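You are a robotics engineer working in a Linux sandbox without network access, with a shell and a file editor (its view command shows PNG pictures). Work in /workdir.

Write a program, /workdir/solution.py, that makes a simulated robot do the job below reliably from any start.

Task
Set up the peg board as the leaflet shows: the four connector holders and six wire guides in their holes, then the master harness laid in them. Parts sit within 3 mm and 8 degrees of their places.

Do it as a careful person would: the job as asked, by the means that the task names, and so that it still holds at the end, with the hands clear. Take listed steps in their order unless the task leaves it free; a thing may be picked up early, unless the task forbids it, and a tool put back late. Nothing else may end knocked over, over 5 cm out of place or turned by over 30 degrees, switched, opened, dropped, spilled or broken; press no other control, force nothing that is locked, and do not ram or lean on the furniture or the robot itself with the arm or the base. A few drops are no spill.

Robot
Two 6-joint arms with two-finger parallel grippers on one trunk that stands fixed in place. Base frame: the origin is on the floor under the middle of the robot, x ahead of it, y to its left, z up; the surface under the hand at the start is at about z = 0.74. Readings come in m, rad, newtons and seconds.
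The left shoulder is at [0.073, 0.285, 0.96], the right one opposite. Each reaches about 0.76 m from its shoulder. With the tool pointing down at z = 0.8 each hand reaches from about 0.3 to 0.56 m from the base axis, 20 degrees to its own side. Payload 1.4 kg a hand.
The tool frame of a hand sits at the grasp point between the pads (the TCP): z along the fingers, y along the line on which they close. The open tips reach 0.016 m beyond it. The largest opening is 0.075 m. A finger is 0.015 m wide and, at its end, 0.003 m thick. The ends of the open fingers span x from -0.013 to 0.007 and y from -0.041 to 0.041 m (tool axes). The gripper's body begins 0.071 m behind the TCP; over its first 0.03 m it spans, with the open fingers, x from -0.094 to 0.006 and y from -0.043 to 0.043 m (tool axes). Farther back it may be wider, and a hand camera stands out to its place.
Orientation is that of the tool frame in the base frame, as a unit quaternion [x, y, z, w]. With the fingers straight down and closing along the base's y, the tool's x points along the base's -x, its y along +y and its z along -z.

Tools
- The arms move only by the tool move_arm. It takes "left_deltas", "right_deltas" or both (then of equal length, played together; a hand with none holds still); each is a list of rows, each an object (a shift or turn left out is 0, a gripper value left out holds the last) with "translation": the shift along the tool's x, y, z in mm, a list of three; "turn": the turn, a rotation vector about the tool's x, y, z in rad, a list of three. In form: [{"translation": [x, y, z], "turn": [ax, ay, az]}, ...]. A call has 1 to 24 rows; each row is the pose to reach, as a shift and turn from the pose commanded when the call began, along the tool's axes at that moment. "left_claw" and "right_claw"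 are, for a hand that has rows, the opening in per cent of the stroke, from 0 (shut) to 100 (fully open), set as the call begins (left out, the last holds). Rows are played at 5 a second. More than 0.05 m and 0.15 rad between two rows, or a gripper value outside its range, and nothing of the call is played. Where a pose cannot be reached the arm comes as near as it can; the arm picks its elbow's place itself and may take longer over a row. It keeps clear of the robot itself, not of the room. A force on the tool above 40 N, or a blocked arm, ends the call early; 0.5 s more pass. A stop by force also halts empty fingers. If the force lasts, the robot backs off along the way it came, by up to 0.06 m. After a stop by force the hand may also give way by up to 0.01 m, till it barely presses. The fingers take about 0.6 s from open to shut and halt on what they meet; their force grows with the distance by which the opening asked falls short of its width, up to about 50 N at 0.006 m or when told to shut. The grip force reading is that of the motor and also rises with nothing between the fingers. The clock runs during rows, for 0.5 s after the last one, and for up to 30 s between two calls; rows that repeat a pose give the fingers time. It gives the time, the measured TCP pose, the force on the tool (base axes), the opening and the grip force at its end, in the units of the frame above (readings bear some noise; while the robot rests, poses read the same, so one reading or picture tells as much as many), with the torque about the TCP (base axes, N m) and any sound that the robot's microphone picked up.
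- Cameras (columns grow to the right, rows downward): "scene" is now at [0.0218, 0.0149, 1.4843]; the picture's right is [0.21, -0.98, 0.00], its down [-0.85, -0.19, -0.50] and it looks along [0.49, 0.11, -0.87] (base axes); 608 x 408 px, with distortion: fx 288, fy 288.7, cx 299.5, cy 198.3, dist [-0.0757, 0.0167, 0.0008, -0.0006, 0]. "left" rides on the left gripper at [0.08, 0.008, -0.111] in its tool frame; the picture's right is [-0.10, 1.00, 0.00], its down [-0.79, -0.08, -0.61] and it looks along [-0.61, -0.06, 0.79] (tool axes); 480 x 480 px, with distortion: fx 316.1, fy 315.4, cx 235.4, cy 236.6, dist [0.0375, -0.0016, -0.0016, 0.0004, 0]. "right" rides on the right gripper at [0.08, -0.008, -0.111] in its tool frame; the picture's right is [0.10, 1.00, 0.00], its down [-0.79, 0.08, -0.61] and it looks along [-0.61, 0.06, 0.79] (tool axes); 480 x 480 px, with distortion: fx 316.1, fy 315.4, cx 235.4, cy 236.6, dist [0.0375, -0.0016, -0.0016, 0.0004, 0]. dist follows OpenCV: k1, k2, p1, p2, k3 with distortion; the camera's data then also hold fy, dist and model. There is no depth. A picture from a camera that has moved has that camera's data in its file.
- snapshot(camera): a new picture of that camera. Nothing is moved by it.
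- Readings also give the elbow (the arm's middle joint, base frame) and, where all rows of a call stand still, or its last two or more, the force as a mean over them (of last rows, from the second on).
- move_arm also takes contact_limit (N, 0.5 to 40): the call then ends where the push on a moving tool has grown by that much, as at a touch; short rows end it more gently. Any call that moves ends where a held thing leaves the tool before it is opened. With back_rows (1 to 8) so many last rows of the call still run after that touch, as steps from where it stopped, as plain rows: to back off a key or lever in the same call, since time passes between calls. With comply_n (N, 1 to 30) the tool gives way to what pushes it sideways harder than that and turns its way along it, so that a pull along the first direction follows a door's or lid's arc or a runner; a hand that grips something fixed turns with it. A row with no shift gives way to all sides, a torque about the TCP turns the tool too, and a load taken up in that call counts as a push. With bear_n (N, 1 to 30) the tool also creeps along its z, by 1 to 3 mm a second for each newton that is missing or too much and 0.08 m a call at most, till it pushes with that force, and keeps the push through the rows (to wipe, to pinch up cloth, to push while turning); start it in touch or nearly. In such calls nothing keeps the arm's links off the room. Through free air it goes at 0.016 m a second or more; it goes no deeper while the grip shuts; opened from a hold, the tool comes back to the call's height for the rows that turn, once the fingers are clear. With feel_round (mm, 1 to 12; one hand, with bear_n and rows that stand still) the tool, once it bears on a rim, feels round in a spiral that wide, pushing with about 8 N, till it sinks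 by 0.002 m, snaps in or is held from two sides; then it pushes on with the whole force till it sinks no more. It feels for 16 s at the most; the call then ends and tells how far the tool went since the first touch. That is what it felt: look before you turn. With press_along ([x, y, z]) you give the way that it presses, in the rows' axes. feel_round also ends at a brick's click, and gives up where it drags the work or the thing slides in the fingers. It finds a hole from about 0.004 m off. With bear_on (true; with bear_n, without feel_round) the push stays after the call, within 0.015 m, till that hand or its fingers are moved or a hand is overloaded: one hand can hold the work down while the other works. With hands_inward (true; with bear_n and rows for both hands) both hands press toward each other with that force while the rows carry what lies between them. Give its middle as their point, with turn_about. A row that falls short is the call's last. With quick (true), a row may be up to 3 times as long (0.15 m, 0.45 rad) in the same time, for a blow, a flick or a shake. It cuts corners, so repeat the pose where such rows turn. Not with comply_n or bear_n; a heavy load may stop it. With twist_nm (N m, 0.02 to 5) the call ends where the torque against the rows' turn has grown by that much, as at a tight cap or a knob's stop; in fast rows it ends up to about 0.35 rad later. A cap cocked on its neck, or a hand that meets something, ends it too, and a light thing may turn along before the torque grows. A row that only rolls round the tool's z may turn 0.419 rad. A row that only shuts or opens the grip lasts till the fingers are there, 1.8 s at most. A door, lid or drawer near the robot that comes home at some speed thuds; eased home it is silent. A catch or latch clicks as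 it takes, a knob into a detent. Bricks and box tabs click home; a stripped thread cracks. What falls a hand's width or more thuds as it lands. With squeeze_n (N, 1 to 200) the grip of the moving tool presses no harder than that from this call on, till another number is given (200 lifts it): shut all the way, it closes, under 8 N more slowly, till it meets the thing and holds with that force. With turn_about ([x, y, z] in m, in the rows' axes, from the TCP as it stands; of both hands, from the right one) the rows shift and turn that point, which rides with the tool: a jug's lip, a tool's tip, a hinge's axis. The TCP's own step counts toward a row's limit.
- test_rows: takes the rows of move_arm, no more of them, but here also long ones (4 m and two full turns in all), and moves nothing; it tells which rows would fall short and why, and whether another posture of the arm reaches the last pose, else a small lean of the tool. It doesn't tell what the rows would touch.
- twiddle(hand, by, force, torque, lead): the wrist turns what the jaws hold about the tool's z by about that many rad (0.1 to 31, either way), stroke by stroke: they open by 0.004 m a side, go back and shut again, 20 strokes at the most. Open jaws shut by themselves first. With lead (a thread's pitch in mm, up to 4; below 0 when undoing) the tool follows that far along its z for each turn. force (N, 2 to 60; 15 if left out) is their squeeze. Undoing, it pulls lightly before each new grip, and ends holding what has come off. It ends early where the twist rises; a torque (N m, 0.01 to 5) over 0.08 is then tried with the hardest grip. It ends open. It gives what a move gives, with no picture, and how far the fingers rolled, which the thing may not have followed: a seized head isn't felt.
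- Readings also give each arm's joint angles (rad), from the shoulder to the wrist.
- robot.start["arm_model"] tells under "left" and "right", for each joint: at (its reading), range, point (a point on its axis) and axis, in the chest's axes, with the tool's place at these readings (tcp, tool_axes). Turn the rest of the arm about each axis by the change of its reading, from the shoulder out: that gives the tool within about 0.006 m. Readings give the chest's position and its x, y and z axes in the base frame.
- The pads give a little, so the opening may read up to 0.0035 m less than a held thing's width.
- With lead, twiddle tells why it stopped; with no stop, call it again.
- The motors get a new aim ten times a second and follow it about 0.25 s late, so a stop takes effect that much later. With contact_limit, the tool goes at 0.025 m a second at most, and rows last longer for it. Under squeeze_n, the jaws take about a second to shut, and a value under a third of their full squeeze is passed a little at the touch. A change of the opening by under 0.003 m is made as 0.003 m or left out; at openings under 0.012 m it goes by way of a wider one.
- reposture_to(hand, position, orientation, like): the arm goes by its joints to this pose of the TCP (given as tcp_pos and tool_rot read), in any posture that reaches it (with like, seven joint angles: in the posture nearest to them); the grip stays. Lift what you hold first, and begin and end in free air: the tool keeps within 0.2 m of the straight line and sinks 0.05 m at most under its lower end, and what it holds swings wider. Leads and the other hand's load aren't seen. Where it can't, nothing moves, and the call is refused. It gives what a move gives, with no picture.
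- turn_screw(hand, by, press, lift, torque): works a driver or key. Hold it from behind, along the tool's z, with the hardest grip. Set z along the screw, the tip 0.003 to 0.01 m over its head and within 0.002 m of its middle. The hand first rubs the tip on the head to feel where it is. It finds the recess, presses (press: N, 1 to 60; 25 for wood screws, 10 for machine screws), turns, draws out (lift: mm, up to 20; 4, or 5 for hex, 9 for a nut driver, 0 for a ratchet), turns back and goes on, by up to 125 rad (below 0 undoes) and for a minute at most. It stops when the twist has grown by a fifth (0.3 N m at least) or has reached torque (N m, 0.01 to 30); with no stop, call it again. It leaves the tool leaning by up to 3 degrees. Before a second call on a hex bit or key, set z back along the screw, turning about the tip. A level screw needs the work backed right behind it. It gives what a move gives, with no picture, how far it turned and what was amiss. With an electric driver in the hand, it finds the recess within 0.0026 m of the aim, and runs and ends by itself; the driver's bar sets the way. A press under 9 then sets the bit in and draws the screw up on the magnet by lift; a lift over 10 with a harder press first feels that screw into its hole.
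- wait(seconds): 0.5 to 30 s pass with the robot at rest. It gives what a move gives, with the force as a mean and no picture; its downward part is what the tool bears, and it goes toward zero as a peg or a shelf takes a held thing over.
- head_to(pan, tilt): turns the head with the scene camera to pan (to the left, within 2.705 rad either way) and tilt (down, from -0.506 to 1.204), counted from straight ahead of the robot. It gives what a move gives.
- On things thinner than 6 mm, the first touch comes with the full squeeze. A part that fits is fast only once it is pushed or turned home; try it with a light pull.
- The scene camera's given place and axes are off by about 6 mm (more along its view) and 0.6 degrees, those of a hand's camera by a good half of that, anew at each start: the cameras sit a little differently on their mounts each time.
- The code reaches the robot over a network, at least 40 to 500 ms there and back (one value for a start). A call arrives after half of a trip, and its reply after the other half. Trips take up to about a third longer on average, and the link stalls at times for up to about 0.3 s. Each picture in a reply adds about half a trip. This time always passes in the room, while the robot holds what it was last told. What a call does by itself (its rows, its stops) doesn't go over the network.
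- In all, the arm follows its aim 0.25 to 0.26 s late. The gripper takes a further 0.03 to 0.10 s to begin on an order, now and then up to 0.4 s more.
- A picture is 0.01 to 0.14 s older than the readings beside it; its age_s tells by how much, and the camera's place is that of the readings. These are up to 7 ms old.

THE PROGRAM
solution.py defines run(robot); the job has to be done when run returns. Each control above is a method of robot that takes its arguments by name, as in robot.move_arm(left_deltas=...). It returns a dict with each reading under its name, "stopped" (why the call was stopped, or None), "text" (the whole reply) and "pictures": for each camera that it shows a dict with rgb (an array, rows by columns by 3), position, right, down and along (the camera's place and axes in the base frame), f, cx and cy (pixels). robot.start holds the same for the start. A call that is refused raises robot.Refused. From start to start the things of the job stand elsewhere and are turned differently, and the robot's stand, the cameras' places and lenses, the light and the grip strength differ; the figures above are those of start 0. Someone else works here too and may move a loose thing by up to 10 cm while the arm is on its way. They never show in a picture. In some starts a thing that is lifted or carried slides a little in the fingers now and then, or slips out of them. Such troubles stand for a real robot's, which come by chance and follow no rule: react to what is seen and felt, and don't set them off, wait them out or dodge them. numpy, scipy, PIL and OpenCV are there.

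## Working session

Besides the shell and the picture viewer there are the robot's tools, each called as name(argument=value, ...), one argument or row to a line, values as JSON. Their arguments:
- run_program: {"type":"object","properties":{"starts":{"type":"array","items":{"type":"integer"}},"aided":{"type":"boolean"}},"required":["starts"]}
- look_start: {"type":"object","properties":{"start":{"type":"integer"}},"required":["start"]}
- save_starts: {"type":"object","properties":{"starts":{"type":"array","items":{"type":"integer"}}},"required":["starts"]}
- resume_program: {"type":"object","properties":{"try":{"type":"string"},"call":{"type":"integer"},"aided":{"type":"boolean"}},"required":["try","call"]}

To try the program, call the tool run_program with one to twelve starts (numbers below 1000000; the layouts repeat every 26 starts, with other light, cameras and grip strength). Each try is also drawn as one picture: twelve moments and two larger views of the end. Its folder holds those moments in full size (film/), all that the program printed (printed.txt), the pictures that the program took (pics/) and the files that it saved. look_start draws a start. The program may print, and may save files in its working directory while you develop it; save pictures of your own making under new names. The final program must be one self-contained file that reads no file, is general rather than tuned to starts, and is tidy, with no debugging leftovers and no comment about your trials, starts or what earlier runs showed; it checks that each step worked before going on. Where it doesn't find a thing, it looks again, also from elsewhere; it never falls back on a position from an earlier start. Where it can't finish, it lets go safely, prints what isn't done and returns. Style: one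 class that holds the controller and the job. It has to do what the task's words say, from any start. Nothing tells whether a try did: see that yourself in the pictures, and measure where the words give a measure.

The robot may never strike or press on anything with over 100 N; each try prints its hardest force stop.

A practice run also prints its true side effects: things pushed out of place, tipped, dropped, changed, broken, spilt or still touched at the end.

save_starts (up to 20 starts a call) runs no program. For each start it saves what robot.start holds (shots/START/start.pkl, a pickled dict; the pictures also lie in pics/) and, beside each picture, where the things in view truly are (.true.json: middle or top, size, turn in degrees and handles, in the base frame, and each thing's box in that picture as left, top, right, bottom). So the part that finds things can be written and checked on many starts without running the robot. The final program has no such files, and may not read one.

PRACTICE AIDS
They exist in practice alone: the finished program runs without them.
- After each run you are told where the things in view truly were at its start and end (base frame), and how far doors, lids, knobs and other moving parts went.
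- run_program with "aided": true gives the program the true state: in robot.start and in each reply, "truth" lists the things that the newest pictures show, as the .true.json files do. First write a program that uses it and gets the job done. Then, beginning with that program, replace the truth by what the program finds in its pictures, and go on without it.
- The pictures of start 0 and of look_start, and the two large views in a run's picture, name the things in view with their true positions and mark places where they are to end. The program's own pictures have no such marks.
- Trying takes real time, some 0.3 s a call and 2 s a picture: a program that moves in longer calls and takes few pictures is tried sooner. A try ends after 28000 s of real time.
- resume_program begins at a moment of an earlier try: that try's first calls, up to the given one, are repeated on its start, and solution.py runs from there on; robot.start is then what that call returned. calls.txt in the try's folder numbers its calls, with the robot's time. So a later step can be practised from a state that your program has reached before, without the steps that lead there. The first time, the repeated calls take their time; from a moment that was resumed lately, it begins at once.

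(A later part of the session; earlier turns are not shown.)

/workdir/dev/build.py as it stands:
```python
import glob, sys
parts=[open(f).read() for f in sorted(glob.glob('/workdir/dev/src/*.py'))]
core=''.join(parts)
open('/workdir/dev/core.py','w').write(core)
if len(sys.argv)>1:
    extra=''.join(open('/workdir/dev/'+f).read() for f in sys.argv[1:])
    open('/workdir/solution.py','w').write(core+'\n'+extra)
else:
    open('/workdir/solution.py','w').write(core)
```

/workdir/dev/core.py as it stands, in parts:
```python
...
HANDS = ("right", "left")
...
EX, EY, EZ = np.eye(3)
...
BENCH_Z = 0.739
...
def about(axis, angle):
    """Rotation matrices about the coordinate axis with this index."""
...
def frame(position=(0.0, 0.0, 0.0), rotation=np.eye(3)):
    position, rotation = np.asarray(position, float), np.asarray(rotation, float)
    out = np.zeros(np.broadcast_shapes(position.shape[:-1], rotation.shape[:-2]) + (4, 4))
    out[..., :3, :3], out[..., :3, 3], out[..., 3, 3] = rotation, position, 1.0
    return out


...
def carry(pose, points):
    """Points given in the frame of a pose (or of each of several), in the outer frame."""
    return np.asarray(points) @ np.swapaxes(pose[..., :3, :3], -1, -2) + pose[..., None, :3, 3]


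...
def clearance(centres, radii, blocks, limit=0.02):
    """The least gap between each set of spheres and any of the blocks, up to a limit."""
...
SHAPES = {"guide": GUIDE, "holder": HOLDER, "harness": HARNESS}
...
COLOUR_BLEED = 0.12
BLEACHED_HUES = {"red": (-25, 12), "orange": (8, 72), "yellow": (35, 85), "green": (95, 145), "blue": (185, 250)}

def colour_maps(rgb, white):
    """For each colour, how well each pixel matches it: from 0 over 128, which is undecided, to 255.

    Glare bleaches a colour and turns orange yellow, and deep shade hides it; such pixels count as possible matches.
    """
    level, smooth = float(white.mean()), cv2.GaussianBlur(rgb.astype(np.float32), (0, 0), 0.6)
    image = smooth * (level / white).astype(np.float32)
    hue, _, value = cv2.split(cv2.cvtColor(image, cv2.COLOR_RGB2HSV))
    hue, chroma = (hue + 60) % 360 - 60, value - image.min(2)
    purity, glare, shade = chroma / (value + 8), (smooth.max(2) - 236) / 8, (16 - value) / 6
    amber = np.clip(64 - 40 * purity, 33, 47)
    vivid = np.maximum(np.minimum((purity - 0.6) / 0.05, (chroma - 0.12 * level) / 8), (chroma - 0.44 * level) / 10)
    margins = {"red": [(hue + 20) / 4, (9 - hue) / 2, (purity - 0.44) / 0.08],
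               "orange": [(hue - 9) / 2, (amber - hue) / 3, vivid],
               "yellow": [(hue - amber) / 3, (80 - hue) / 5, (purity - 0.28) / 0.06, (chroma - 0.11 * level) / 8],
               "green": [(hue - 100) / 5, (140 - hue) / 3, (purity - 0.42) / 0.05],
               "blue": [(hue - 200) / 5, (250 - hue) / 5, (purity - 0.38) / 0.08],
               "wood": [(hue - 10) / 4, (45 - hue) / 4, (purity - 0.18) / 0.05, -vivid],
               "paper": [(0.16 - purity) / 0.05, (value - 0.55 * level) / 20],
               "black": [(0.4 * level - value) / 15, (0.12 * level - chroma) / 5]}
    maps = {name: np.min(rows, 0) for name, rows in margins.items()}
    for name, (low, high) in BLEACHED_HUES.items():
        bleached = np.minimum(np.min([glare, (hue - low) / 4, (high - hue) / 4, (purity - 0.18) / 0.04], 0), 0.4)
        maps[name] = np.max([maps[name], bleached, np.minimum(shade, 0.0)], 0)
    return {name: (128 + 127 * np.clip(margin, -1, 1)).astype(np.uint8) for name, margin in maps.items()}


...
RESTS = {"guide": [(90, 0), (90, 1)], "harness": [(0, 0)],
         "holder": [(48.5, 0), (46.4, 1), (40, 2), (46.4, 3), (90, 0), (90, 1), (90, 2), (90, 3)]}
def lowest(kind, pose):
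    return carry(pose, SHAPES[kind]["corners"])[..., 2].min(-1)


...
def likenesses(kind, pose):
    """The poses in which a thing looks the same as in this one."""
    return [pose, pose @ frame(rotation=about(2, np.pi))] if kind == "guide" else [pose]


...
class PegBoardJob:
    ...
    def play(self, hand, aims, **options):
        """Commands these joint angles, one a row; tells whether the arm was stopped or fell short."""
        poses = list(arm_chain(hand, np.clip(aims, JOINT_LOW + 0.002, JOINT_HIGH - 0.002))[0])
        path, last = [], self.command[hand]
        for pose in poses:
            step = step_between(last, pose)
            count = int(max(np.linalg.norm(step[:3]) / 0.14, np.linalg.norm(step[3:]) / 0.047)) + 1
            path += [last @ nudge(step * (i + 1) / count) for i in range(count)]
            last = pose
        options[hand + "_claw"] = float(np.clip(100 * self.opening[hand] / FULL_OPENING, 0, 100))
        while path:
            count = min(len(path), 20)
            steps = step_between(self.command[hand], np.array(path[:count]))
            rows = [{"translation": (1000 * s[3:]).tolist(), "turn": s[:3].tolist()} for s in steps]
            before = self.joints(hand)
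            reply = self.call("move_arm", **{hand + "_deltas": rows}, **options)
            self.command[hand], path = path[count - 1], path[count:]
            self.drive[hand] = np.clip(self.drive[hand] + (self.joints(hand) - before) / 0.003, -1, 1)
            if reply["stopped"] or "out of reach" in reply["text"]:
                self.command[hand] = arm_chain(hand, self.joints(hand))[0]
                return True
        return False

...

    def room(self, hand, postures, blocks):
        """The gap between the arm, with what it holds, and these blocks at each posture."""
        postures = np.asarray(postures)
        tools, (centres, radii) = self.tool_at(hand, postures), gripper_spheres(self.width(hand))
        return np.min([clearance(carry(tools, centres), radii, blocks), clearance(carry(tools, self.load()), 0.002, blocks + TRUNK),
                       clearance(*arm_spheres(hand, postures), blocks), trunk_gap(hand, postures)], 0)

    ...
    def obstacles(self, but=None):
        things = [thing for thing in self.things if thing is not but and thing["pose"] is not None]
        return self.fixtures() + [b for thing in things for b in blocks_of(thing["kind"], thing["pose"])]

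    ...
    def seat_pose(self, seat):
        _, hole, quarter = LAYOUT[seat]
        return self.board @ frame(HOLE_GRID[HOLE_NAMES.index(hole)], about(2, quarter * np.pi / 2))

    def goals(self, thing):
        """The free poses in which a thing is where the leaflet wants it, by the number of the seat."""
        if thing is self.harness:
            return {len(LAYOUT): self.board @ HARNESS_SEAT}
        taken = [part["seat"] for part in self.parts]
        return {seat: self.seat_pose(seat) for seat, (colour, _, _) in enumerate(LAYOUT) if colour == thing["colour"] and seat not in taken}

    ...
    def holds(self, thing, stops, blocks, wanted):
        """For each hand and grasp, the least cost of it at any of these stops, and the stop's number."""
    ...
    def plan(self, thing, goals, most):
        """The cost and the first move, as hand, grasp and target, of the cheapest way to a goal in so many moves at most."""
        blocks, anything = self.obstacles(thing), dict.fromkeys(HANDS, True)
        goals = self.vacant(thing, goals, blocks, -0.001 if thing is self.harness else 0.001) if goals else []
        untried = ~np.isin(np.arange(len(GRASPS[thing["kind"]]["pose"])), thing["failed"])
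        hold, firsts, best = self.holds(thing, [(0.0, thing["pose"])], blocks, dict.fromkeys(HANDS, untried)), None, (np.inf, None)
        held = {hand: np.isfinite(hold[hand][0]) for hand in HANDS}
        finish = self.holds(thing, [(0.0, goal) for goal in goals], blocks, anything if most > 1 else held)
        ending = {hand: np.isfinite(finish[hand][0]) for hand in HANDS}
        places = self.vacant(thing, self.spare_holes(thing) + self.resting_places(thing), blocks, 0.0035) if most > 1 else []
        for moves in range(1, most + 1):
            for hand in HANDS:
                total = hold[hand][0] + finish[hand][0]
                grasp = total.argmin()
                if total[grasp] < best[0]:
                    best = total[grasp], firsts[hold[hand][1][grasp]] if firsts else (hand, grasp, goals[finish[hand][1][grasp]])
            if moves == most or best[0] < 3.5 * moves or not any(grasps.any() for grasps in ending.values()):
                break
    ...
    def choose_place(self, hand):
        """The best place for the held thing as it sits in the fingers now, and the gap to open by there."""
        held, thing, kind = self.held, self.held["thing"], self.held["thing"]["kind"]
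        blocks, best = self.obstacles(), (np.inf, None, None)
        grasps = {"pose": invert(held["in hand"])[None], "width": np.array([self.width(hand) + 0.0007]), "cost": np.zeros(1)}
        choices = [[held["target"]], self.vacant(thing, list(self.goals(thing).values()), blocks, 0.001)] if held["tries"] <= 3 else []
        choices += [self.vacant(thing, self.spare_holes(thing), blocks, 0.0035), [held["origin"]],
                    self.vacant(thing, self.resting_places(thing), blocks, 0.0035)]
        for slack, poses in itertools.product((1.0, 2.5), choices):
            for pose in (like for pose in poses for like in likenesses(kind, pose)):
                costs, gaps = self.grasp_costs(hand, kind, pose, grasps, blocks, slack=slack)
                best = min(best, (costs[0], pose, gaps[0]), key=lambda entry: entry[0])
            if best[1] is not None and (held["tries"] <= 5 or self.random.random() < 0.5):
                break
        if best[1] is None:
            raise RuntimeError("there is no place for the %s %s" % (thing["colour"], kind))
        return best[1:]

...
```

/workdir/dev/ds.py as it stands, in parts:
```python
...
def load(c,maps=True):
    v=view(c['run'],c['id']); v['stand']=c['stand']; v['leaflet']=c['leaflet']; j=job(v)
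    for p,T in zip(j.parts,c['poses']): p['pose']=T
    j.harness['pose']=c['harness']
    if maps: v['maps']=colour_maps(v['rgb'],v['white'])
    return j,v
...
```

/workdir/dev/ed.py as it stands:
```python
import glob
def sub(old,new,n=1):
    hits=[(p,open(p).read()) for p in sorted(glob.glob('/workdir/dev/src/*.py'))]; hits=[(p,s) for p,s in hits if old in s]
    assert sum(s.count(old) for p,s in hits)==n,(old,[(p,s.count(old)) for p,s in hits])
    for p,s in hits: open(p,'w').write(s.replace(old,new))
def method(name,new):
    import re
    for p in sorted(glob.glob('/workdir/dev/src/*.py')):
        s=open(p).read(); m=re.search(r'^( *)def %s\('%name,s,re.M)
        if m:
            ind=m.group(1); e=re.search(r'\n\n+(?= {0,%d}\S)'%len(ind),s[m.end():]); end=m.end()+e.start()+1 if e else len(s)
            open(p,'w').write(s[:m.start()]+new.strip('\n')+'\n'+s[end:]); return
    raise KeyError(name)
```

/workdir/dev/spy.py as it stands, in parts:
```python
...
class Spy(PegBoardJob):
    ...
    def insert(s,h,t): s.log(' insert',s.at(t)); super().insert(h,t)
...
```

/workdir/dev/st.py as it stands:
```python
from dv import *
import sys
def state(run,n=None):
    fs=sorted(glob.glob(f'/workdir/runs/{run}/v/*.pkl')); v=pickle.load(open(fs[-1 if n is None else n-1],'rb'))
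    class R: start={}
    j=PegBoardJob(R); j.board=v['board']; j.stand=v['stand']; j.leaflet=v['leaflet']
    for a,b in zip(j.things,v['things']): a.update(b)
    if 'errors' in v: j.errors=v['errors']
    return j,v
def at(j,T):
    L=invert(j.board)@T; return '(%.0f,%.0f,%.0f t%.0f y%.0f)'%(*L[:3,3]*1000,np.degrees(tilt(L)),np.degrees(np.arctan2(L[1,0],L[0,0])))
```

View /tmp/a.png

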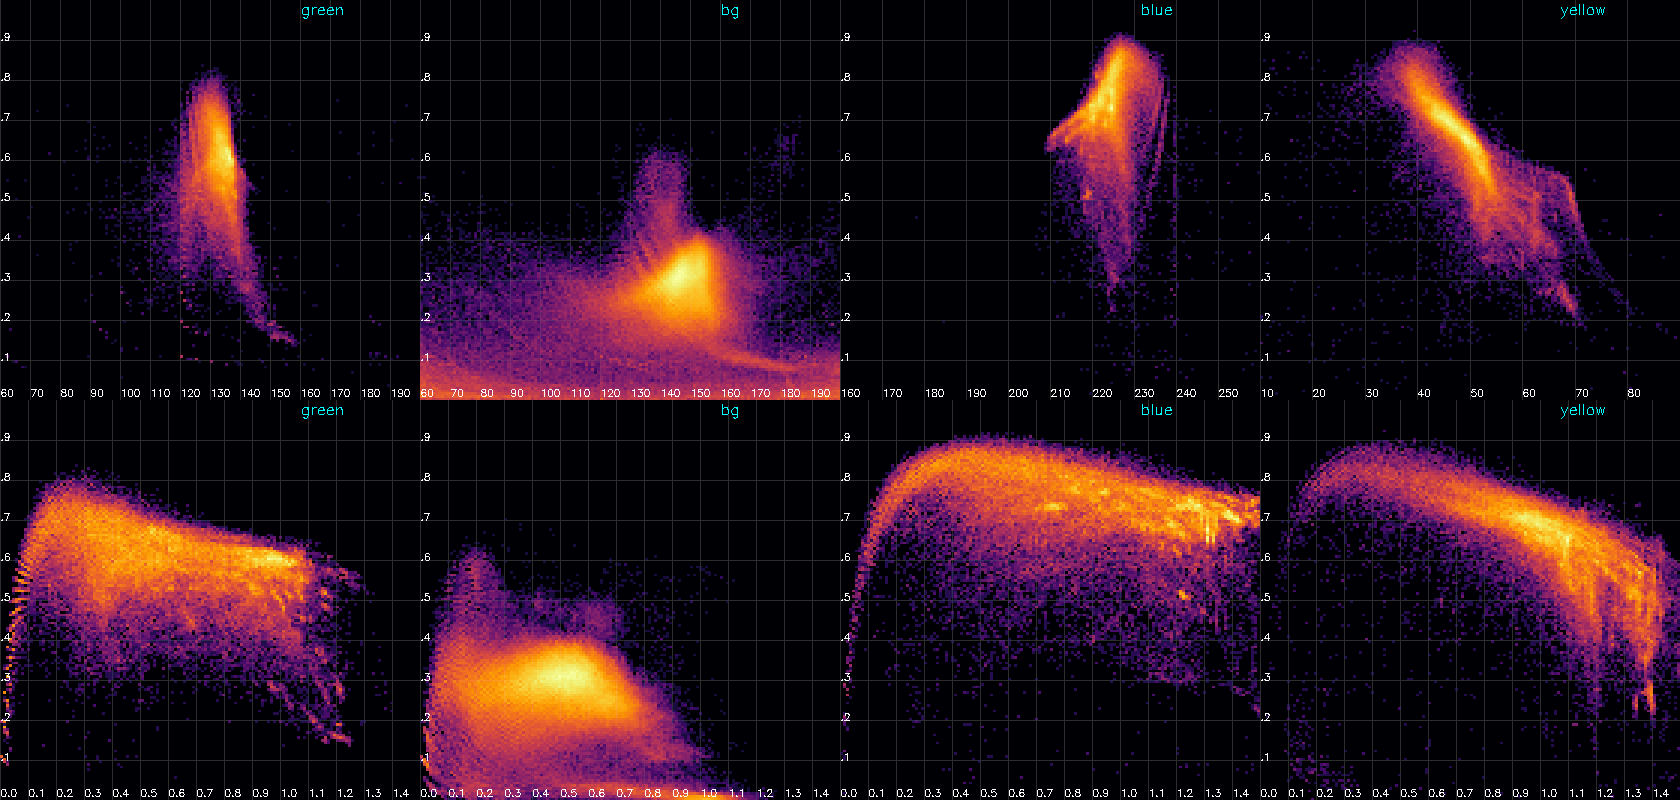

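```bash
cd /workdir/dev; export OMP_NUM_THREADS=1 OPENBLAS_NUM_THREADS=1; cat > t38.py <<'EOF'
from dv import *
SR=pickle.load(open('/tmp/SR.pkl','rb'))
def feats(x):
    rgb,w=x[:,:3],x[:,3:]; lev=w.mean(1,keepdims=True); im=(rgb*lev/w).astype(np.float32); h,_,val=cv2.cvtColor(im[None],cv2.COLOR_RGB2HSV)[0].T; h=(h+60)%360-60; pur=(val-im.min(1))/(val+8); return h,pur,val/lev[:,0]
F={r:{k:feats(S[k]) for k in('green','bg')} for r,S in SR.items() if len(S['green'])}
def old(h,p,v): return np.min([(h-100)/5,(140-h)/3,(p-0.42)/0.05],0)
def mk(xs,ys,sl,hi):
    return lambda h,p,v: np.min([(h-100)/5,(hi-h)/3,(p-np.interp(v,xs,ys)-sl*np.clip(h-140,-15,10))/0.05],0)
for name,f in [('old',old),('a',mk([.6,1.1],[.43,.17],.004,148)),('b',mk([.15,.35,.6,1.1],[.52,.44,.44,.17],.004,148)),('c',mk([.15,.35,.6,1.1],[.54,.46,.46,.18],.006,148)),('d',mk([.15,.35,.6,1.1],[.52,.44,.44,.17],.004,145)),('e',mk([.15,1.1],[.54,.24],.004,146))]:
    mi=np.array([(f(*x['green'])<0).mean() for x in F.values()]); weak=np.array([(f(*x['green'])<0.43).mean() for x in F.values()]); fa=np.array([(f(*x['bg'])>0).mean() for x in F.values()]); fs=np.array([(f(*x['bg'])>0.43).mean() for x in F.values()])
    print(name,'miss mean %.3f max %.3f weak %.3f max %.3f | false mean %.4f max %.4f strong %.4f'%(mi.mean(),mi.max(),weak.mean(),weak.max(),fa.mean(),fa.max(),fs.mean()))
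EOF
python3 t38.py
```

```text
old miss mean 0.059 max 0.164 weak 0.082 max 0.218 | false mean 0.0022 max 0.0074 strong 0.0013
a miss mean 0.023 max 0.101 weak 0.029 max 0.117 | false mean 0.0062 max 0.0125 strong 0.0046
b miss mean 0.033 max 0.155 weak 0.040 max 0.164 | false mean 0.0041 max 0.0092 strong 0.0029
c miss mean 0.033 max 0.154 weak 0.040 max 0.163 | false mean 0.0031 max 0.0076 strong 0.0020
d miss mean 0.034 max 0.155 weak 0.041 max 0.164 | false mean 0.0036 max 0.0079 strong 0.0023
e miss mean 0.038 max 0.164 weak 0.045 max 0.172 | false mean 0.0036 max 0.0090 strong 0.0025
```

```bash
cd /workdir/dev; export OMP_NUM_THREADS=1 OPENBLAS_NUM_THREADS=1; python3 bench.py > /tmp/b0.txt; cat > /tmp/e2.py <<'EOF'
import sys; sys.path.insert(0,'/workdir/dev')
from ed import *
sub('''"green": [(hue - 100) / 5, (140 - hue) / 3, (purity - 0.42) / 0.05],''','''"green": [(hue - 100) / 5, (146 - hue) / 3, (purity - bench) / 0.05],''')
sub('''    vivid = np.maximum(''','''    bench = np.interp(value / level, (0.6, 1.1), (0.46, 0.19)) + 0.006 * np.clip(hue - 140, -15, 10)
    vivid = np.maximum(''')
sub('"green": (95, 145)','"green": (95, 155)')
EOF
python3 /tmp/e2.py; python3 build.py spy.py; python3 bench.py > /tmp/b1.txt; cat /tmp/b0.txt; grep -E "green|held" /tmp/b1.txt
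```

```text
blue    n 260 depth mean 0.29 sd 0.97 p95 2.1 max 3.4 | share med 0.91 p5 0.79 min 0.62
red     n 222 depth mean 0.35 sd 0.86 p95 2.1 max 4.1 | share med 0.92 p5 0.80 min 0.65
yellow  n 238 depth mean -0.04 sd 0.96 p95 2.1 max 3.6 | share med 0.91 p5 0.77 min 0.39
green   n 270 depth mean 0.59 sd 1.36 p95 2.9 max 7.3 | share med 0.82 p5 0.51 min 0.33
orange  n 994 depth mean 0.03 sd 0.86 p95 1.8 max 3.4 | share med 0.91 p5 0.71 min 0.22
held    n 472 depth mean 0.01 sd 0.90 p95 1.7 max 7.3 | share med 0.89 p5 0.70 min 0.39
all     n1984 depth mean 0.17 sd 0.99 p95 2.1 max 7.3 | share med 0.90 p5 0.70 min 0.22
green   n 270 depth mean 0.27 sd 0.96 p95 2.0 max 3.9 | share med 0.88 p5 0.68 min 0.50
held    n 472 depth mean -0.03 sd 0.79 p95 1.5 max 3.9 | share med 0.89 p5 0.70 min 0.39
```

View /tmp/a.png

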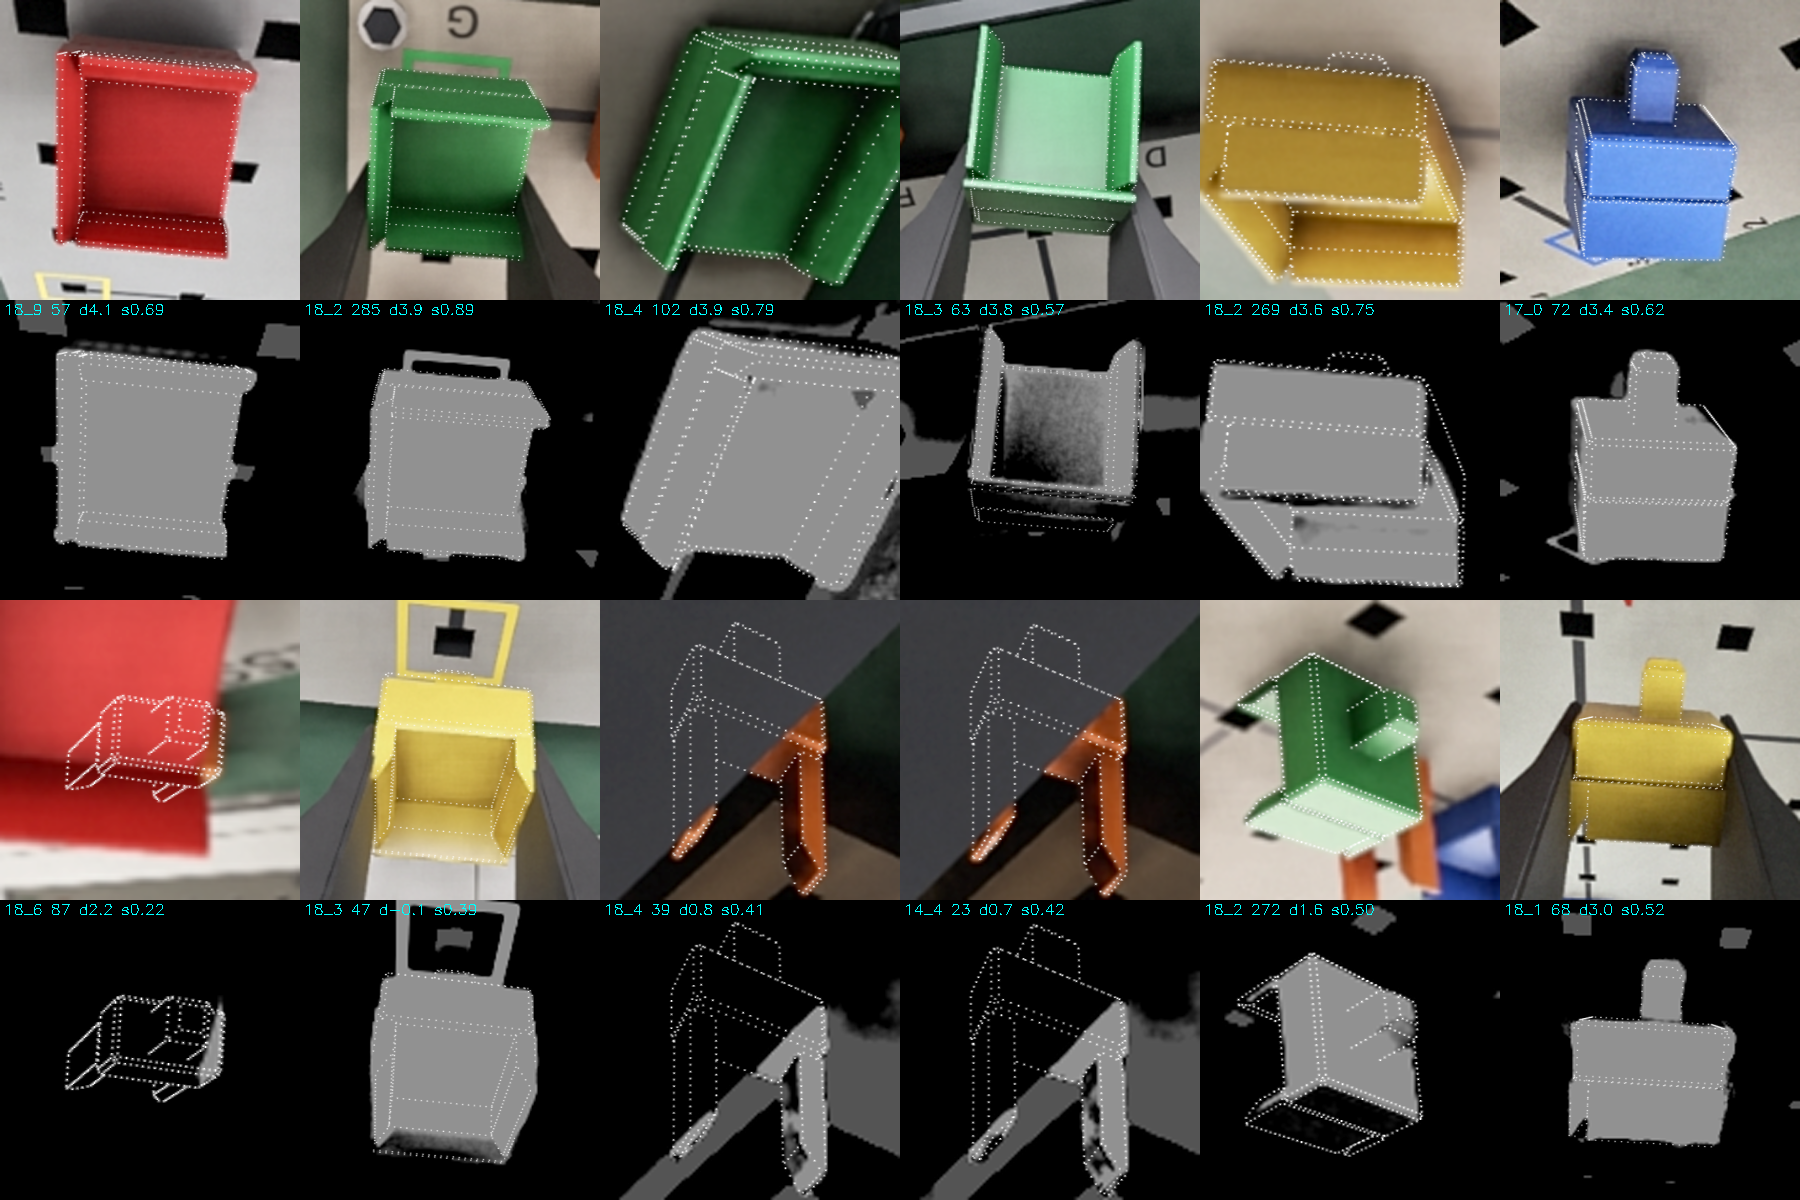

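```bash
cd /workdir/runs; grep -B4 -A6 "not where" 018_start4/log.txt 018_start5/log.txt -h | cut -c1-170; echo; grep -B8 -A12 "passed its" 018_start4/log.txt | cut -c1-200; echo; grep -B28 -A8 "does not go" 018_start11/log.txt | cut -c1-170
```

```text
[128 257] TAKE red1 (201,-173,-7 t0 y71) right g282 w34 lean 22>22 to (0,-150,0 t0 y90) cpu 23
[131 262]   confirm v48 1 [0.94] moved [0.1, -0.3, 0.0] 0.1 deg TRUE err [-0.4, -0.1, 0.3] tilt 0/0 yaw 71/71
[134 266]  note red1 False seat None 
[134 266]   confirm v49 1 [0.08] moved [-2.1, 1.3, 0.3] 0.8 deg TRUE err [20.4, -49.8, 3.6] tilt 0/90 yaw 72/53
[134 266] TROUBLE RuntimeError('the red holder is not where it was')
[135 269] STOCK
[147 293] survey 1 spots, views 51 - 54 cpu 25
[147 293]  identify red1 [165.1, -130.7] share 0.91 lead 0.24 (182,-118,-0 t90 y-142) TRUE err [0.2, 0.5, 0.5] tilt 90/90 yaw -142/53
[147 293]  note red1 (182,-118,-0 t90 y-142) seat None TRUE err [0.2, 0.5, 0.5] tilt 90/90 yaw -142/53
[147 293] stock done; missing [] True True
[147 293] TAKE yellow2 (129,-404,-9 t46 y10) right g3149 w36 lean 1>45 to (100,50,0 t0 y180) cpu 26
--
[167 337]  note yellow2 (100,50,-0 t0 y179) seat 2 TRUE err [0.1, 0.2, -0.5] tilt 0/0 yaw 179/180
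[167 337] TAKE red1 (105,-487,-4 t0 y-88) right g278 w34 lean 37>38 to (0,-150,0 t0 y90) cpu 25
[171 347]  note red1 False seat None 
[171 347]   confirm v51 0 [0.24] moved [1.7, -2.5, -0.5] 0.7 deg TRUE err [-3.9, 3.4, 2.5] tilt 0/0 yaw -87/-88
[171 347] TROUBLE RuntimeError('the red holder is not where it was')
[171 347] STOCK
[181 368] survey 1 spots, views 53 - 56 cpu 26
[181 368]  identify red1 [108.4, -489.2] share 0.93 lead 0.30 (111,-492,-7 t0 y-87) TRUE err [-0.4, 1.2, 0.3] tilt 0/0 yaw -87/-88
[181 368]  note red1 (111,-492,-7 t0 y-87) seat None TRUE err [-0.4, 1.2, 0.3] tilt 0/0 yaw -87/-88
[181 368] stock done; missing [] True True
[181 368] TAKE red1 (111,-492,-7 t0 y-87) right g1428 w34 lean 45>45 to (0,-150,0 t0 y90) cpu 27

[383 715]   confirm v103 0 [0.9] moved [-0.4, 1.5, -0.0] 0.4 deg TRUE err [0.3, -0.0, -0.5] tilt 0/0 yaw -164/-164
[386 719]   confirm v104 0 [0.94] moved [0.0, -0.2, 0.1] 0.1 deg TRUE err [0.3, -0.2, -0.4] tilt 0/0 yaw -164/-164
[389 725]   grip w15.1 glides [[-0.5, -0.8, -1.0], [-1.4, -0.7, 0.0], [0.1, -0.2, -0.1], [0.1, -0.4, 0.3]]
[391 729]   hold v105 0 w15.1 0.75 False chg [0.2, 0.2, 0.1] [0.1, 0.3, 0.1] TRUE err [0.8, 0.4, 0.1] tilt 1/0 yaw -164/-164
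[395 737]   hold v106 1 w15.0 0.84 False chg [-0.1, 0.2, 0.0] [-0.2, 0.1, 0.1] TRUE err [-0.3, 0.6, -0.0] tilt 0/1 yaw -0/0
[395 737]  insert (-50,-50,0 t0 y-0)
[397 740]   hold v107 1 w15.0 0.76 0.78 chg [0.0, 0.0, 0.0] [-0.1, 0.1, 0.1] TRUE err [-0.6, -0.2, 0.1] tilt 0/0 yaw -0/0
[400 745]   land 1 steps [-1.2, -0.6, -2.5]
[401 746] STOP move_arm stopped in row 4 (right hand): the force on the tool passed its limit at 40 N (the readings are from after the stop); the commanded pose is now the measured one []
[401 746] TROUBLE RuntimeError('the right arm was stopped')
[405 752]   hold v108 1 w9.0 0.41 0.89 chg [-1.6, -0.0, 9.3] [0.1, -0.8, -0.1] TRUE err [0.2, 0.5, 0.5] tilt 1/1 yaw 0/0
[405 752]  insert (-50,-50,0 t0 y-0)
[407 755]   hold v109 1 w9.0 0.87 False chg [-0.1, -0.0, 0.1] [0.1, -0.1, 0.0] TRUE err [0.4, 0.3, -0.3] tilt 1/1 yaw -0/0
[415 765]   land 6 steps [0.0, -0.2, -2.0]
[417 769]   pushed [[0.2, 0.3, 1.6], [-0.2, 0.6, 4.7]] [0.8, -0.3, 7.4]
[422 777]   confirm v110 1 [0.93] moved [0.1, 0.1, -0.0] 0.5 deg TRUE err [0.1, 0.1, -0.0] tilt 0/0 yaw -0/0
[422 777]  note orange7 (-50,-50,-0 t0 y-0) seat 9 TRUE err [0.1, 0.1, -0.0] tilt 0/0 yaw -0/0
[422 777] STOCK
[425 784] stock done; missing [] True True
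[425 784] TAKE orange6 (-162,-209,-7 t0 y99) right g3718 w10 lean 22>22 to (-100,-100,0 t0 y90) cpu 48
[428 790]   confirm v112 0 [0.72] moved [0.3, -0.0, 0.0] 0.3 deg TRUE err [0.4, -0.1, 0.4] tilt 0/0 yaw 99/99

[317 585] TAKE orange9 (73,-475,-6 t0 y-13) right g192 w28 lean 0>0 to (0,0,0 t0 y90) cpu 44
[321 596]   confirm v85 0 [0.92] moved [-0.6, -0.2, 0.1] 0.4 deg TRUE err [0.0, -0.2, 0.9] tilt 0/0 yaw -13/167
[324 600]   confirm v86 0 [0.91] moved [0.3, 0.0, -0.1] 0.0 deg TRUE err [0.3, -0.1, 0.7] tilt 0/0 yaw -13/167
[328 607]   grip w27.0 glides [[0.9, -1.2, -0.8], [-0.7, -0.7, 0.3], [0.7, -1.1, 0.8], [0.9, -0.2, 0.3]]
[330 611]   hold v87 0 w27.0 0.9 False chg [-0.1, 0.1, 0.3] [-0.0, 0.2, 0.0] TRUE err [0.4, 0.3, 0.7] tilt 0/0 yaw -13/167
[333 617]   hold v88 1 w27.0 0.91 False chg [-0.2, 0.1, 0.3] [0.0, -0.3, 0.0] TRUE err [-0.2, -0.5, 0.4] tilt 0/0 yaw 90/-90
[333 617]  insert (0,0,0 t0 y90)
[335 619]   hold v89 1 w27.0 0.92 False chg [-0.2, 0.0, 0.2] [-0.0, 0.1, 0.0] TRUE err [0.2, 0.3, 0.7] tilt 0/0 yaw 90/-90
[341 627]   land 4 steps [-0.8, -0.8, 0.7]
[342 629]   pushed [[-0.5, -0.2, 9.0]] [1.2, 0.7, 8.2]
[346 633]   hold v90 1 w27.0 0.93 False chg [-0.1, -0.0, 0.1] [-0.0, 0.2, -0.0] TRUE err [-0.1, -0.1, 0.4] tilt 0/0 yaw 90/-90
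[352 641]   land 4 steps [1.6, 2.6, 0.1]
[353 642]   pushed [[1.6, 2.5, 8.5]] [0.7, 0.6, 7.8]
[357 646]   hold v91 1 w27.0 0.92 False chg [-0.1, 0.0, 0.1] [-0.0, 0.0, 0.0] TRUE err [0.3, -0.0, 0.2] tilt 0/1 yaw 90/-90
[362 653]   land 3 steps [0.3, -0.9, 0.2]
[363 655]   pushed [[-0.1, 0.1, 8.6]] [-1.8, -1.4, 6.5]
[367 659]   hold v92 1 w27.0 0.93 False chg [-0.0, 0.0, 0.0] [-0.0, -0.0, -0.0] TRUE err [-0.4, 0.6, 0.0] tilt 0/1 yaw 90/-90
[370 663]   land 1 steps [-0.7, -0.4, -0.2]
[371 665]   pushed [[0.1, -0.0, 8.4]] [0.7, 0.8, 7.2]
[375 669]   hold v93 1 w27.0 0.93 False chg [-0.0, 0.0, 0.0] [-0.0, -0.0, -0.0] TRUE err [0.3, -0.3, 0.3] tilt 0/0 yaw 90/-90
[379 674]   land 2 steps [0.6, 0.3, 0.0]
[380 676]   pushed [[0.4, 0.7, 8.2]] [-1.3, -0.7, 6.4]
[384 680]   hold v94 1 w27.0 0.93 False chg [-0.0, 0.0, 0.1] [-0.0, 0.0, -0.0] TRUE err [-0.0, 0.2, 0.4] tilt 0/0 yaw 90/-90
[389 687]   land 3 steps [1.4, 1.3, 0.5]
[390 689]   pushed [[1.0, 1.3, 8.5]] [2.0, 2.8, 8.5]
[394 693]   hold v95 1 w27.0 0.89 False chg [0.0, 0.0, 0.1] [0.0, -0.1, 0.0] TRUE err [0.5, 0.4, -0.4] tilt 0/0 yaw 90/-90
[402 703]   land 6 steps [-1.4, -1.8, -0.3]
[403 705]   pushed [[-0.9, -1.4, 8.1]] [-0.2, 1.0, 6.6]
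[405 707] TROUBLE RuntimeError('the peg does not go into its hole')
[409 713]   hold v96 1 w27.0 0.93 False chg [-0.0, -0.0, -0.0] [-0.1, -0.1, -0.0] TRUE err [-0.1, -0.1, 0.1] tilt 1/1 yaw 90/-90
[409 713]  insert (0,0,0 t0 y90)
[411 715]   hold v97 1 w27.0 0.93 False chg [-0.0, -0.0, -0.0] [-0.0, 0.2, -0.0] TRUE err [0.2, 0.6, -0.1] tilt 1/1 yaw 90/-90
[413 719]   land 0 steps [-0.3, -0.9, -5.0]
[415 722]   pushed [[0.4, 0.4, -0.5], [0.6, 0.3, 4.8]] [-0.3, -0.3, 5.4]
[420 730]   confirm v98 1 [0.94] moved [0.3, 0.3, 0.3] 0.1 deg TRUE err [0.3, 0.3, 0.3] tilt 0/0 yaw 90/-90
[420 730]  note orange9 (0,0,0 t0 y90) seat 5 TRUE err [0.3, 0.3, 0.3] tilt 0/0 yaw 90/-90
[420 730] STOCK
```

```bash
cd /workdir/dev; export OMP_NUM_THREADS=1 OPENBLAS_NUM_THREADS=1; grep -m2 "identify red" ../runs/018_start5/log.txt | cut -c1-150; cat > tp.py <<'EOF'
from st import *
def tape(run):
    f=open(f'/workdir/runs/{run}/tape.pkl','rb'); out=[('start',{},pickle.load(f))]
    while True:
        try: out.append(pickle.load(f))
        except EOFError: return out
EOF
cat > t39.py <<'EOF'
from tp import *
T=tape('018_start11')
for n in list(range(335,356))+list(range(411,416)):
    name,kw,r=T[n]; g=[t for t in r.get('truth',[]) if 'guide' in t['name']]
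    g=min(g,key=lambda t:np.linalg.norm(np.array(t['centre'])-[0.38,-0.025,0.79])) if g else None
    print(n,name,g and (g['centre'],g['tilt'],g['yaw']),r.get('right_tcp_pos'),r.get('right_contact_force'),r.get('right_joint angles'))
print(g)
EOF
python3 t39.py
```

```text
[98 216]  identify red1 [108.4, -489.2] share 0.70 lead 0.28 (105,-487,-4 t0 y-88) TRUE err [-5.6, 5.9, 3.0] tilt 0/0 yaw -88/-88
[181 368]  identify red1 [108.4, -489.2] share 0.93 lead 0.30 (111,-492,-7 t0 y-87) TRUE err [-0.4, 1.2, 0.3] tilt 0/0 yaw -87/-88
335 snapshot ([0.378, -0.022, 0.8], 0, -90.0) None None None
336 move_arm ([0.38, -0.024, 0.795], 0, -90.0) [0.3801, -0.0282, 0.8093] [-0.3, 1.3, 1.9] [0.77, 0.831, 0.0, 1.335, 0.981, 1.548, -0.792]
337 move_arm ([0.381, -0.026, 0.792], 0, -90.0) [0.381, -0.0303, 0.8066] [-3.2, -2.0, 1.6] [0.77, 0.84, 0.0, 1.335, 0.981, 1.559, -0.796]
338 move_arm ([0.381, -0.026, 0.792], 0, -90.0) [0.3811, -0.0304, 0.8066] [-2.4, -1.1, 1.3] [0.77, 0.84, 0.0, 1.335, 0.981, 1.559, -0.796]
339 move_arm ([0.383, -0.025, 0.791], 0, -90.0) [0.3818, -0.028, 0.8061] [0.2, 1.2, 1.0] [0.77, 0.84, 0.0, 1.335, 0.97, 1.557, -0.796]
340 move_arm ([0.382, -0.025, 0.791], 0, -90.0) [0.3811, -0.029, 0.8058] [0.9, 1.0, 0.5] [0.77, 0.84, 0.0, 1.339, 0.974, 1.557, -0.796]
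341 move_arm ([0.38, -0.027, 0.789], 1, -90.0) [0.3795, -0.0306, 0.8036] [-0.6, 0.1, 5.0] [0.77, 0.841, 0.0, 1.344, 0.972, 1.557, -0.796]
342 move_arm ([0.38, -0.027, 0.789], 1, -90.0) [0.38, -0.0305, 0.8033] [1.2, 0.7, 8.2] [0.77, 0.841, 0.0, 1.344, 0.97, 1.555, -0.792]
343 move_arm ([0.38, -0.027, 0.789], 1, -90.0) [0.3796, -0.0301, 0.8044] [2.2, 1.8, 0.8] [0.771, 0.84, 0.0, 1.344, 0.97, 1.557, -0.792]
344 move_arm ([0.382, -0.025, 0.798], 0, -90.0) [0.3821, -0.029, 0.8144] [2.2, 1.1, -2.1] [0.77, 0.824, 0.0, 1.328, 0.993, 1.557, -0.794]
345 move_arm ([0.38, -0.025, 0.799], 0, -90.0) [0.3782, -0.0275, 0.8147] [4.6, 4.2, -1.6] [0.773, 0.819, 0.0, 1.333, 0.995, 1.546, -0.791]
346 snapshot ([0.38, -0.025, 0.799], 0, -90.0) None None None
347 move_arm ([0.38, -0.025, 0.794], 0, -90.0) [0.3779, -0.0266, 0.8089] [-1.2, -0.7, 2.0] [0.775, 0.834, 0.0, 1.333, 0.984, 1.546, -0.789]
348 move_arm ([0.381, -0.023, 0.793], 0, -90.0) [0.3792, -0.0253, 0.8079] [-1.6, -2.5, 0.7] [0.775, 0.836, 0.0, 1.333, 0.976, 1.546, -0.789]
349 move_arm ([0.381, -0.022, 0.793], 1, -90.0) [0.3787, -0.0246, 0.8076] [-0.9, -2.5, 1.0] [0.775, 0.836, 0.0, 1.333, 0.976, 1.539, -0.789]
350 move_arm ([0.38, -0.022, 0.793], 1, -90.0) [0.3786, -0.0246, 0.8075] [-1.4, -2.3, 0.0] [0.775, 0.836, 0.0, 1.333, 0.976, 1.539, -0.789]
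351 move_arm ([0.381, -0.022, 0.792], 1, -90.0) [0.3791, -0.0235, 0.8074] [-2.1, -1.7, 1.8] [0.775, 0.836, 0.0, 1.333, 0.97, 1.539, -0.789]
352 move_arm ([0.382, -0.021, 0.789], 1, -90.0) [0.3796, -0.0227, 0.8034] [0.0, -3.1, 5.1] [0.777, 0.845, 0.0, 1.333, 0.962, 1.541, -0.789]
353 move_arm ([0.382, -0.02, 0.789], 1, -90.0) [0.3797, -0.0226, 0.8033] [0.7, 0.6, 7.8] [0.782, 0.845, 0.0, 1.335, 0.958, 1.555, -0.785]
354 move_arm ([0.382, -0.02, 0.789], 1, -90.0) [0.3803, -0.0228, 0.8043] [-1.4, -2.1, -0.1] [0.78, 0.843, 0.0, 1.335, 0.96, 1.555, -0.787]
355 move_arm ([0.383, -0.02, 0.797], 1, -90.0) [0.381, -0.022, 0.8133] [1.0, -0.8, -1.4] [0.78, 0.827, 0.0, 1.323, 0.981, 1.555, -0.787]
411 snapshot ([0.381, -0.023, 0.8], 1, -90.0) None None None
412 move_arm ([0.38, -0.024, 0.792], 1, -90.0) [0.3797, -0.0274, 0.807] [-1.2, -1.4, 1.6] [0.773, 0.827, 0.0, 1.353, 0.96, 1.552, -0.789]
413 move_arm ([0.38, -0.025, 0.784], 0, -90.0) [0.3789, -0.0292, 0.7982] [-2.9, -2.0, 0.7] [0.773, 0.848, 0.0, 1.351, 0.955, 1.555, -0.791]
414 move_arm ([0.38, -0.025, 0.78], 0, -90.0) [0.3796, -0.0283, 0.7941] [-0.6, 0.3, 1.7] [0.771, 0.852, 0.0, 1.361, 0.934, 1.55, -0.794]
415 move_arm ([0.38, -0.025, 0.775], 0, -90.0) [0.3791, -0.0276, 0.7895] [-0.3, -0.3, 5.4] [0.775, 0.862, 0.0, 1.365, 0.922, 1.553, -0.791]
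{'name': 'wire guide', 'centre': [0.38, -0.025, 0.775], 'size': [0.016, 0.028, 0.056], 'yaw': -90.0, 'tilt': 0, 'foot_top_z': [0.747, 0.803]}
```

```bash
cd /workdir/dev; export OMP_NUM_THREADS=1 OPENBLAS_NUM_THREADS=1; cat > /tmp/e3.py <<'EOF'
import sys; sys.path.insert(0,'/workdir/dev')
from ed import *
sub('''        goals = self.vacant(thing, goals, blocks, -0.001 if thing is self.harness else 0.001) if goals else []
''','''        goals = self.vacant(thing, goals, blocks, -0.001 if thing is self.harness else 0.001)
''')
method('vacant','''
    def vacant(self, thing, poses, blocks, gap=0.0035):
        """Those of these poses, and of their likenesses, at which the thing has room beside the other things and above it."""
        points = carry(np.reshape(poses, (-1, 4, 4)), SHAPES[thing["kind"]]["edges"][::3, 0])
        floor = points[..., 2].min(1, keepdims=True) + (0.004 if thing is self.harness else PEG_LENGTH + 0.008)
        points[..., 2] = np.maximum(points[..., 2], floor)
        gaps = np.minimum(clearance(points, 0.0, blocks), clearance(points + 0.02 * EZ, 0.0, blocks))
        return [like for pose, room in zip(poses, gaps) if room > gap for like in likenesses(thing["kind"], pose)]
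''')
sub(', blocks, 0.0035)',', blocks)',3)
sub('''        choices = [[held["target"]], self.vacant(''','''        choices = [likenesses(kind, held["target"]), self.vacant(''')
sub('''blocks), [held["origin"]],''','''blocks), likenesses(kind, held["origin"]),''')
sub('''            for pose in (like for pose in poses for like in likenesses(kind, pose)):''','''            for pose in poses:''')
EOF
python3 /tmp/e3.py; python3 build.py spy.py; cat > t40.py <<'EOF'
"""synthetic planner test"""
from st import *
import time,os
from multiprocessing import Pool
def first(run):
    p=f'/tmp/first_{run}.pkl'
    if not os.path.exists(p):
        for n in range(20,90):
            j,v=state(run,n)
            if all(t['pose'] is not None for t in j.parts): break
        pickle.dump(n,open(p,'wb'))
    return state(run,pickle.load(open(p,'rb')))[0]
RUNS=['017_start0']+['018_start%d'%i for i in range(1,13)]
def scene(seed,full):
    rng=np.random.default_rng(seed); j=first(RUNS[seed%len(RUNS)]); i=rng.integers(10); t=j.parts[i]; kind=t['kind']; sh=SHAPES[kind]
    src=j.parts[rng.integers(10)]['pose'][:3,3]; skip=rng.integers(4,10) if i>3 else i
    seats=[s for s in range(10) if s!=skip]
    for p,s in zip([p for p in j.parts if p is not t],seats):
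        on=full and (i>3 or s<4); p.update(pose=j.seat_pose(s) if on else None,seat=s if on else None,failed=[])
    t.update(seat=None,failed=[],moves=0)
    for _ in range(200):
        tl,side=RESTS[kind][rng.integers(len(RESTS[kind]))]; R=about(2,rng.uniform(0,7))@about(1,np.radians(tl))@about(2,-side*np.pi/2)
        T=frame(src+rng.normal(size=3)*0.015,R)@frame(-sh['middle']); T[2,3]+=BENCH_Z-lowest(kind,T)
        P=carry(T,sh['edges'][:,0]); P[:,2]=np.maximum(P[:,2],BENCH_Z+0.003)
        if clearance(P,0,j.obstacles(t))>0.001: t['pose']=T; return j,t
    return None,None
def one(a):
    j,t=scene(*a)
    if j is None: return None
    t0=time.time(); goals=list(j.goals(t).values()); r=None
    if hasattr(j,'find_move'): 
        m=j.find_move([t]); c=0 if m else np.inf; r=m and j.effort
    else:
        for j.least_room in (0.0008,-0.0007):
            c,m=j.plan(t,goals,3)
            if m: break
    h=j.holds(t,[(0,t['pose'])],j.obstacles(t),dict.fromkeys(HANDS,True)); pick=min(h[x][0].min() for x in HANDS)
    return a,t['kind'],c,pick,time.time()-t0,at(j,t['pose']),np.hypot(t['pose'][0,3]-0.06,t['pose'][1,3]+0.3),r
if __name__=='__main__':
    N=int(sys.argv[1])
    for r in RUNS: first(r)
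    for full in (0,1):
        with Pool(2) as P: R=[r for r in P.map(one,[(s,full) for s in range(N)],4) if r]
        for k in('holder','guide'):
            S=[r for r in R if r[1]==k]; print('full',full,k,len(S),'noplan',sum(np.isinf(r[2]) for r in S),'nopick',sum(np.isinf(r[3]) for r in S),'t %.1f max %.1f'%(np.mean([r[4] for r in S]),max(r[4] for r in S)),[sum(r[7]==e for r in S) for e in range(4)])
        print([(r[0][0],r[1][0],r[5],round(float(r[6]),2),'P' if np.isfinite(r[3]) else '-') for r in R if np.isinf(r[2])][:14])
EOF
time python3 t40.py 130
```

```text
full 0 holder 44 noplan 6 nopick 6 t 1.2 max 3.6 [0, 0, 0, 0]
full 0 guide 86 noplan 11 nopick 11 t 1.8 max 4.1 [0, 0, 0, 0]
[(19, 'g', '(176,-140,-7 t90 y20)', 0.58, '-'), (21, 'h', '(247,-210,-9 t46 y15)', 0.63, '-'), (25, 'g', '(170,-487,-13 t90 y88)', 0.61, '-'), (31, 'g', '(252,-282,-13 t90 y-90)', 0.64, '-'), (51, 'h', '(197,-22,-4 t90 y-167)', 0.67, '-'), (58, 'g', '(175,-225,-7 t90 y7)', 0.56, '-'), (71, 'g', '(276,-333,-7 t90 y-145)', 0.65, '-'), (74, 'h', '(221,-198,-8 t40 y91)', 0.59, '-'), (83, 'g', '(255,-259,-13 t90 y-108)', 0.64, '-'), (84, 'g', '(216,-43,-7 t90 y-150)', 0.65, '-'), (92, 'g', '(-165,-86,-13 t90 y80)', 0.17, '-'), (94, 'h', '(179,-20,-4 t90 y19)', 0.56, '-'), (100, 'g', '(238,-218,-7 t90 y26)', 0.6, '-'), (104, 'g', '(241,-323,-7 t90 y-3)', 0.55, '-')]
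full 1 holder 44 noplan 6 nopick 6 t 1.6 max 9.2 [0, 0, 0, 0]
full 1 guide 86 noplan 11 nopick 11 t 1.4 max 4.1 [0, 0, 0, 0]
[(19, 'g', '(176,-140,-7 t90 y20)', 0.58, '-'), (21, 'h', '(247,-210,-9 t46 y15)', 0.63, '-'), (25, 'g', '(170,-487,-13 t90 y88)', 0.61, '-'), (31, 'g', '(252,-282,-13 t90 y-90)', 0.64, '-'), (51, 'h', '(197,-22,-4 t90 y-167)', 0.67, '-'), (58, 'g', '(175,-225,-7 t90 y7)', 0.56, '-'), (71, 'g', '(276,-333,-7 t90 y-145)', 0.65, '-'), (74, 'h', '(221,-198,-8 t40 y91)', 0.59, '-'), (83, 'g', '(255,-259,-13 t90 y-108)', 0.64, '-'), (84, 'g', '(216,-43,-7 t90 y-150)', 0.65, '-'), (92, 'g', '(-165,-86,-13 t90 y80)', 0.17, '-'), (94, 'h', '(179,-20,-4 t90 y19)', 0.56, '-'), (100, 'g', '(238,-218,-7 t90 y26)', 0.6, '-'), (104, 'g', '(241,-323,-7 t90 y-3)', 0.55, '-')]
real	3m23.062s
user	6m28.685s
sys	0m7.316s
```

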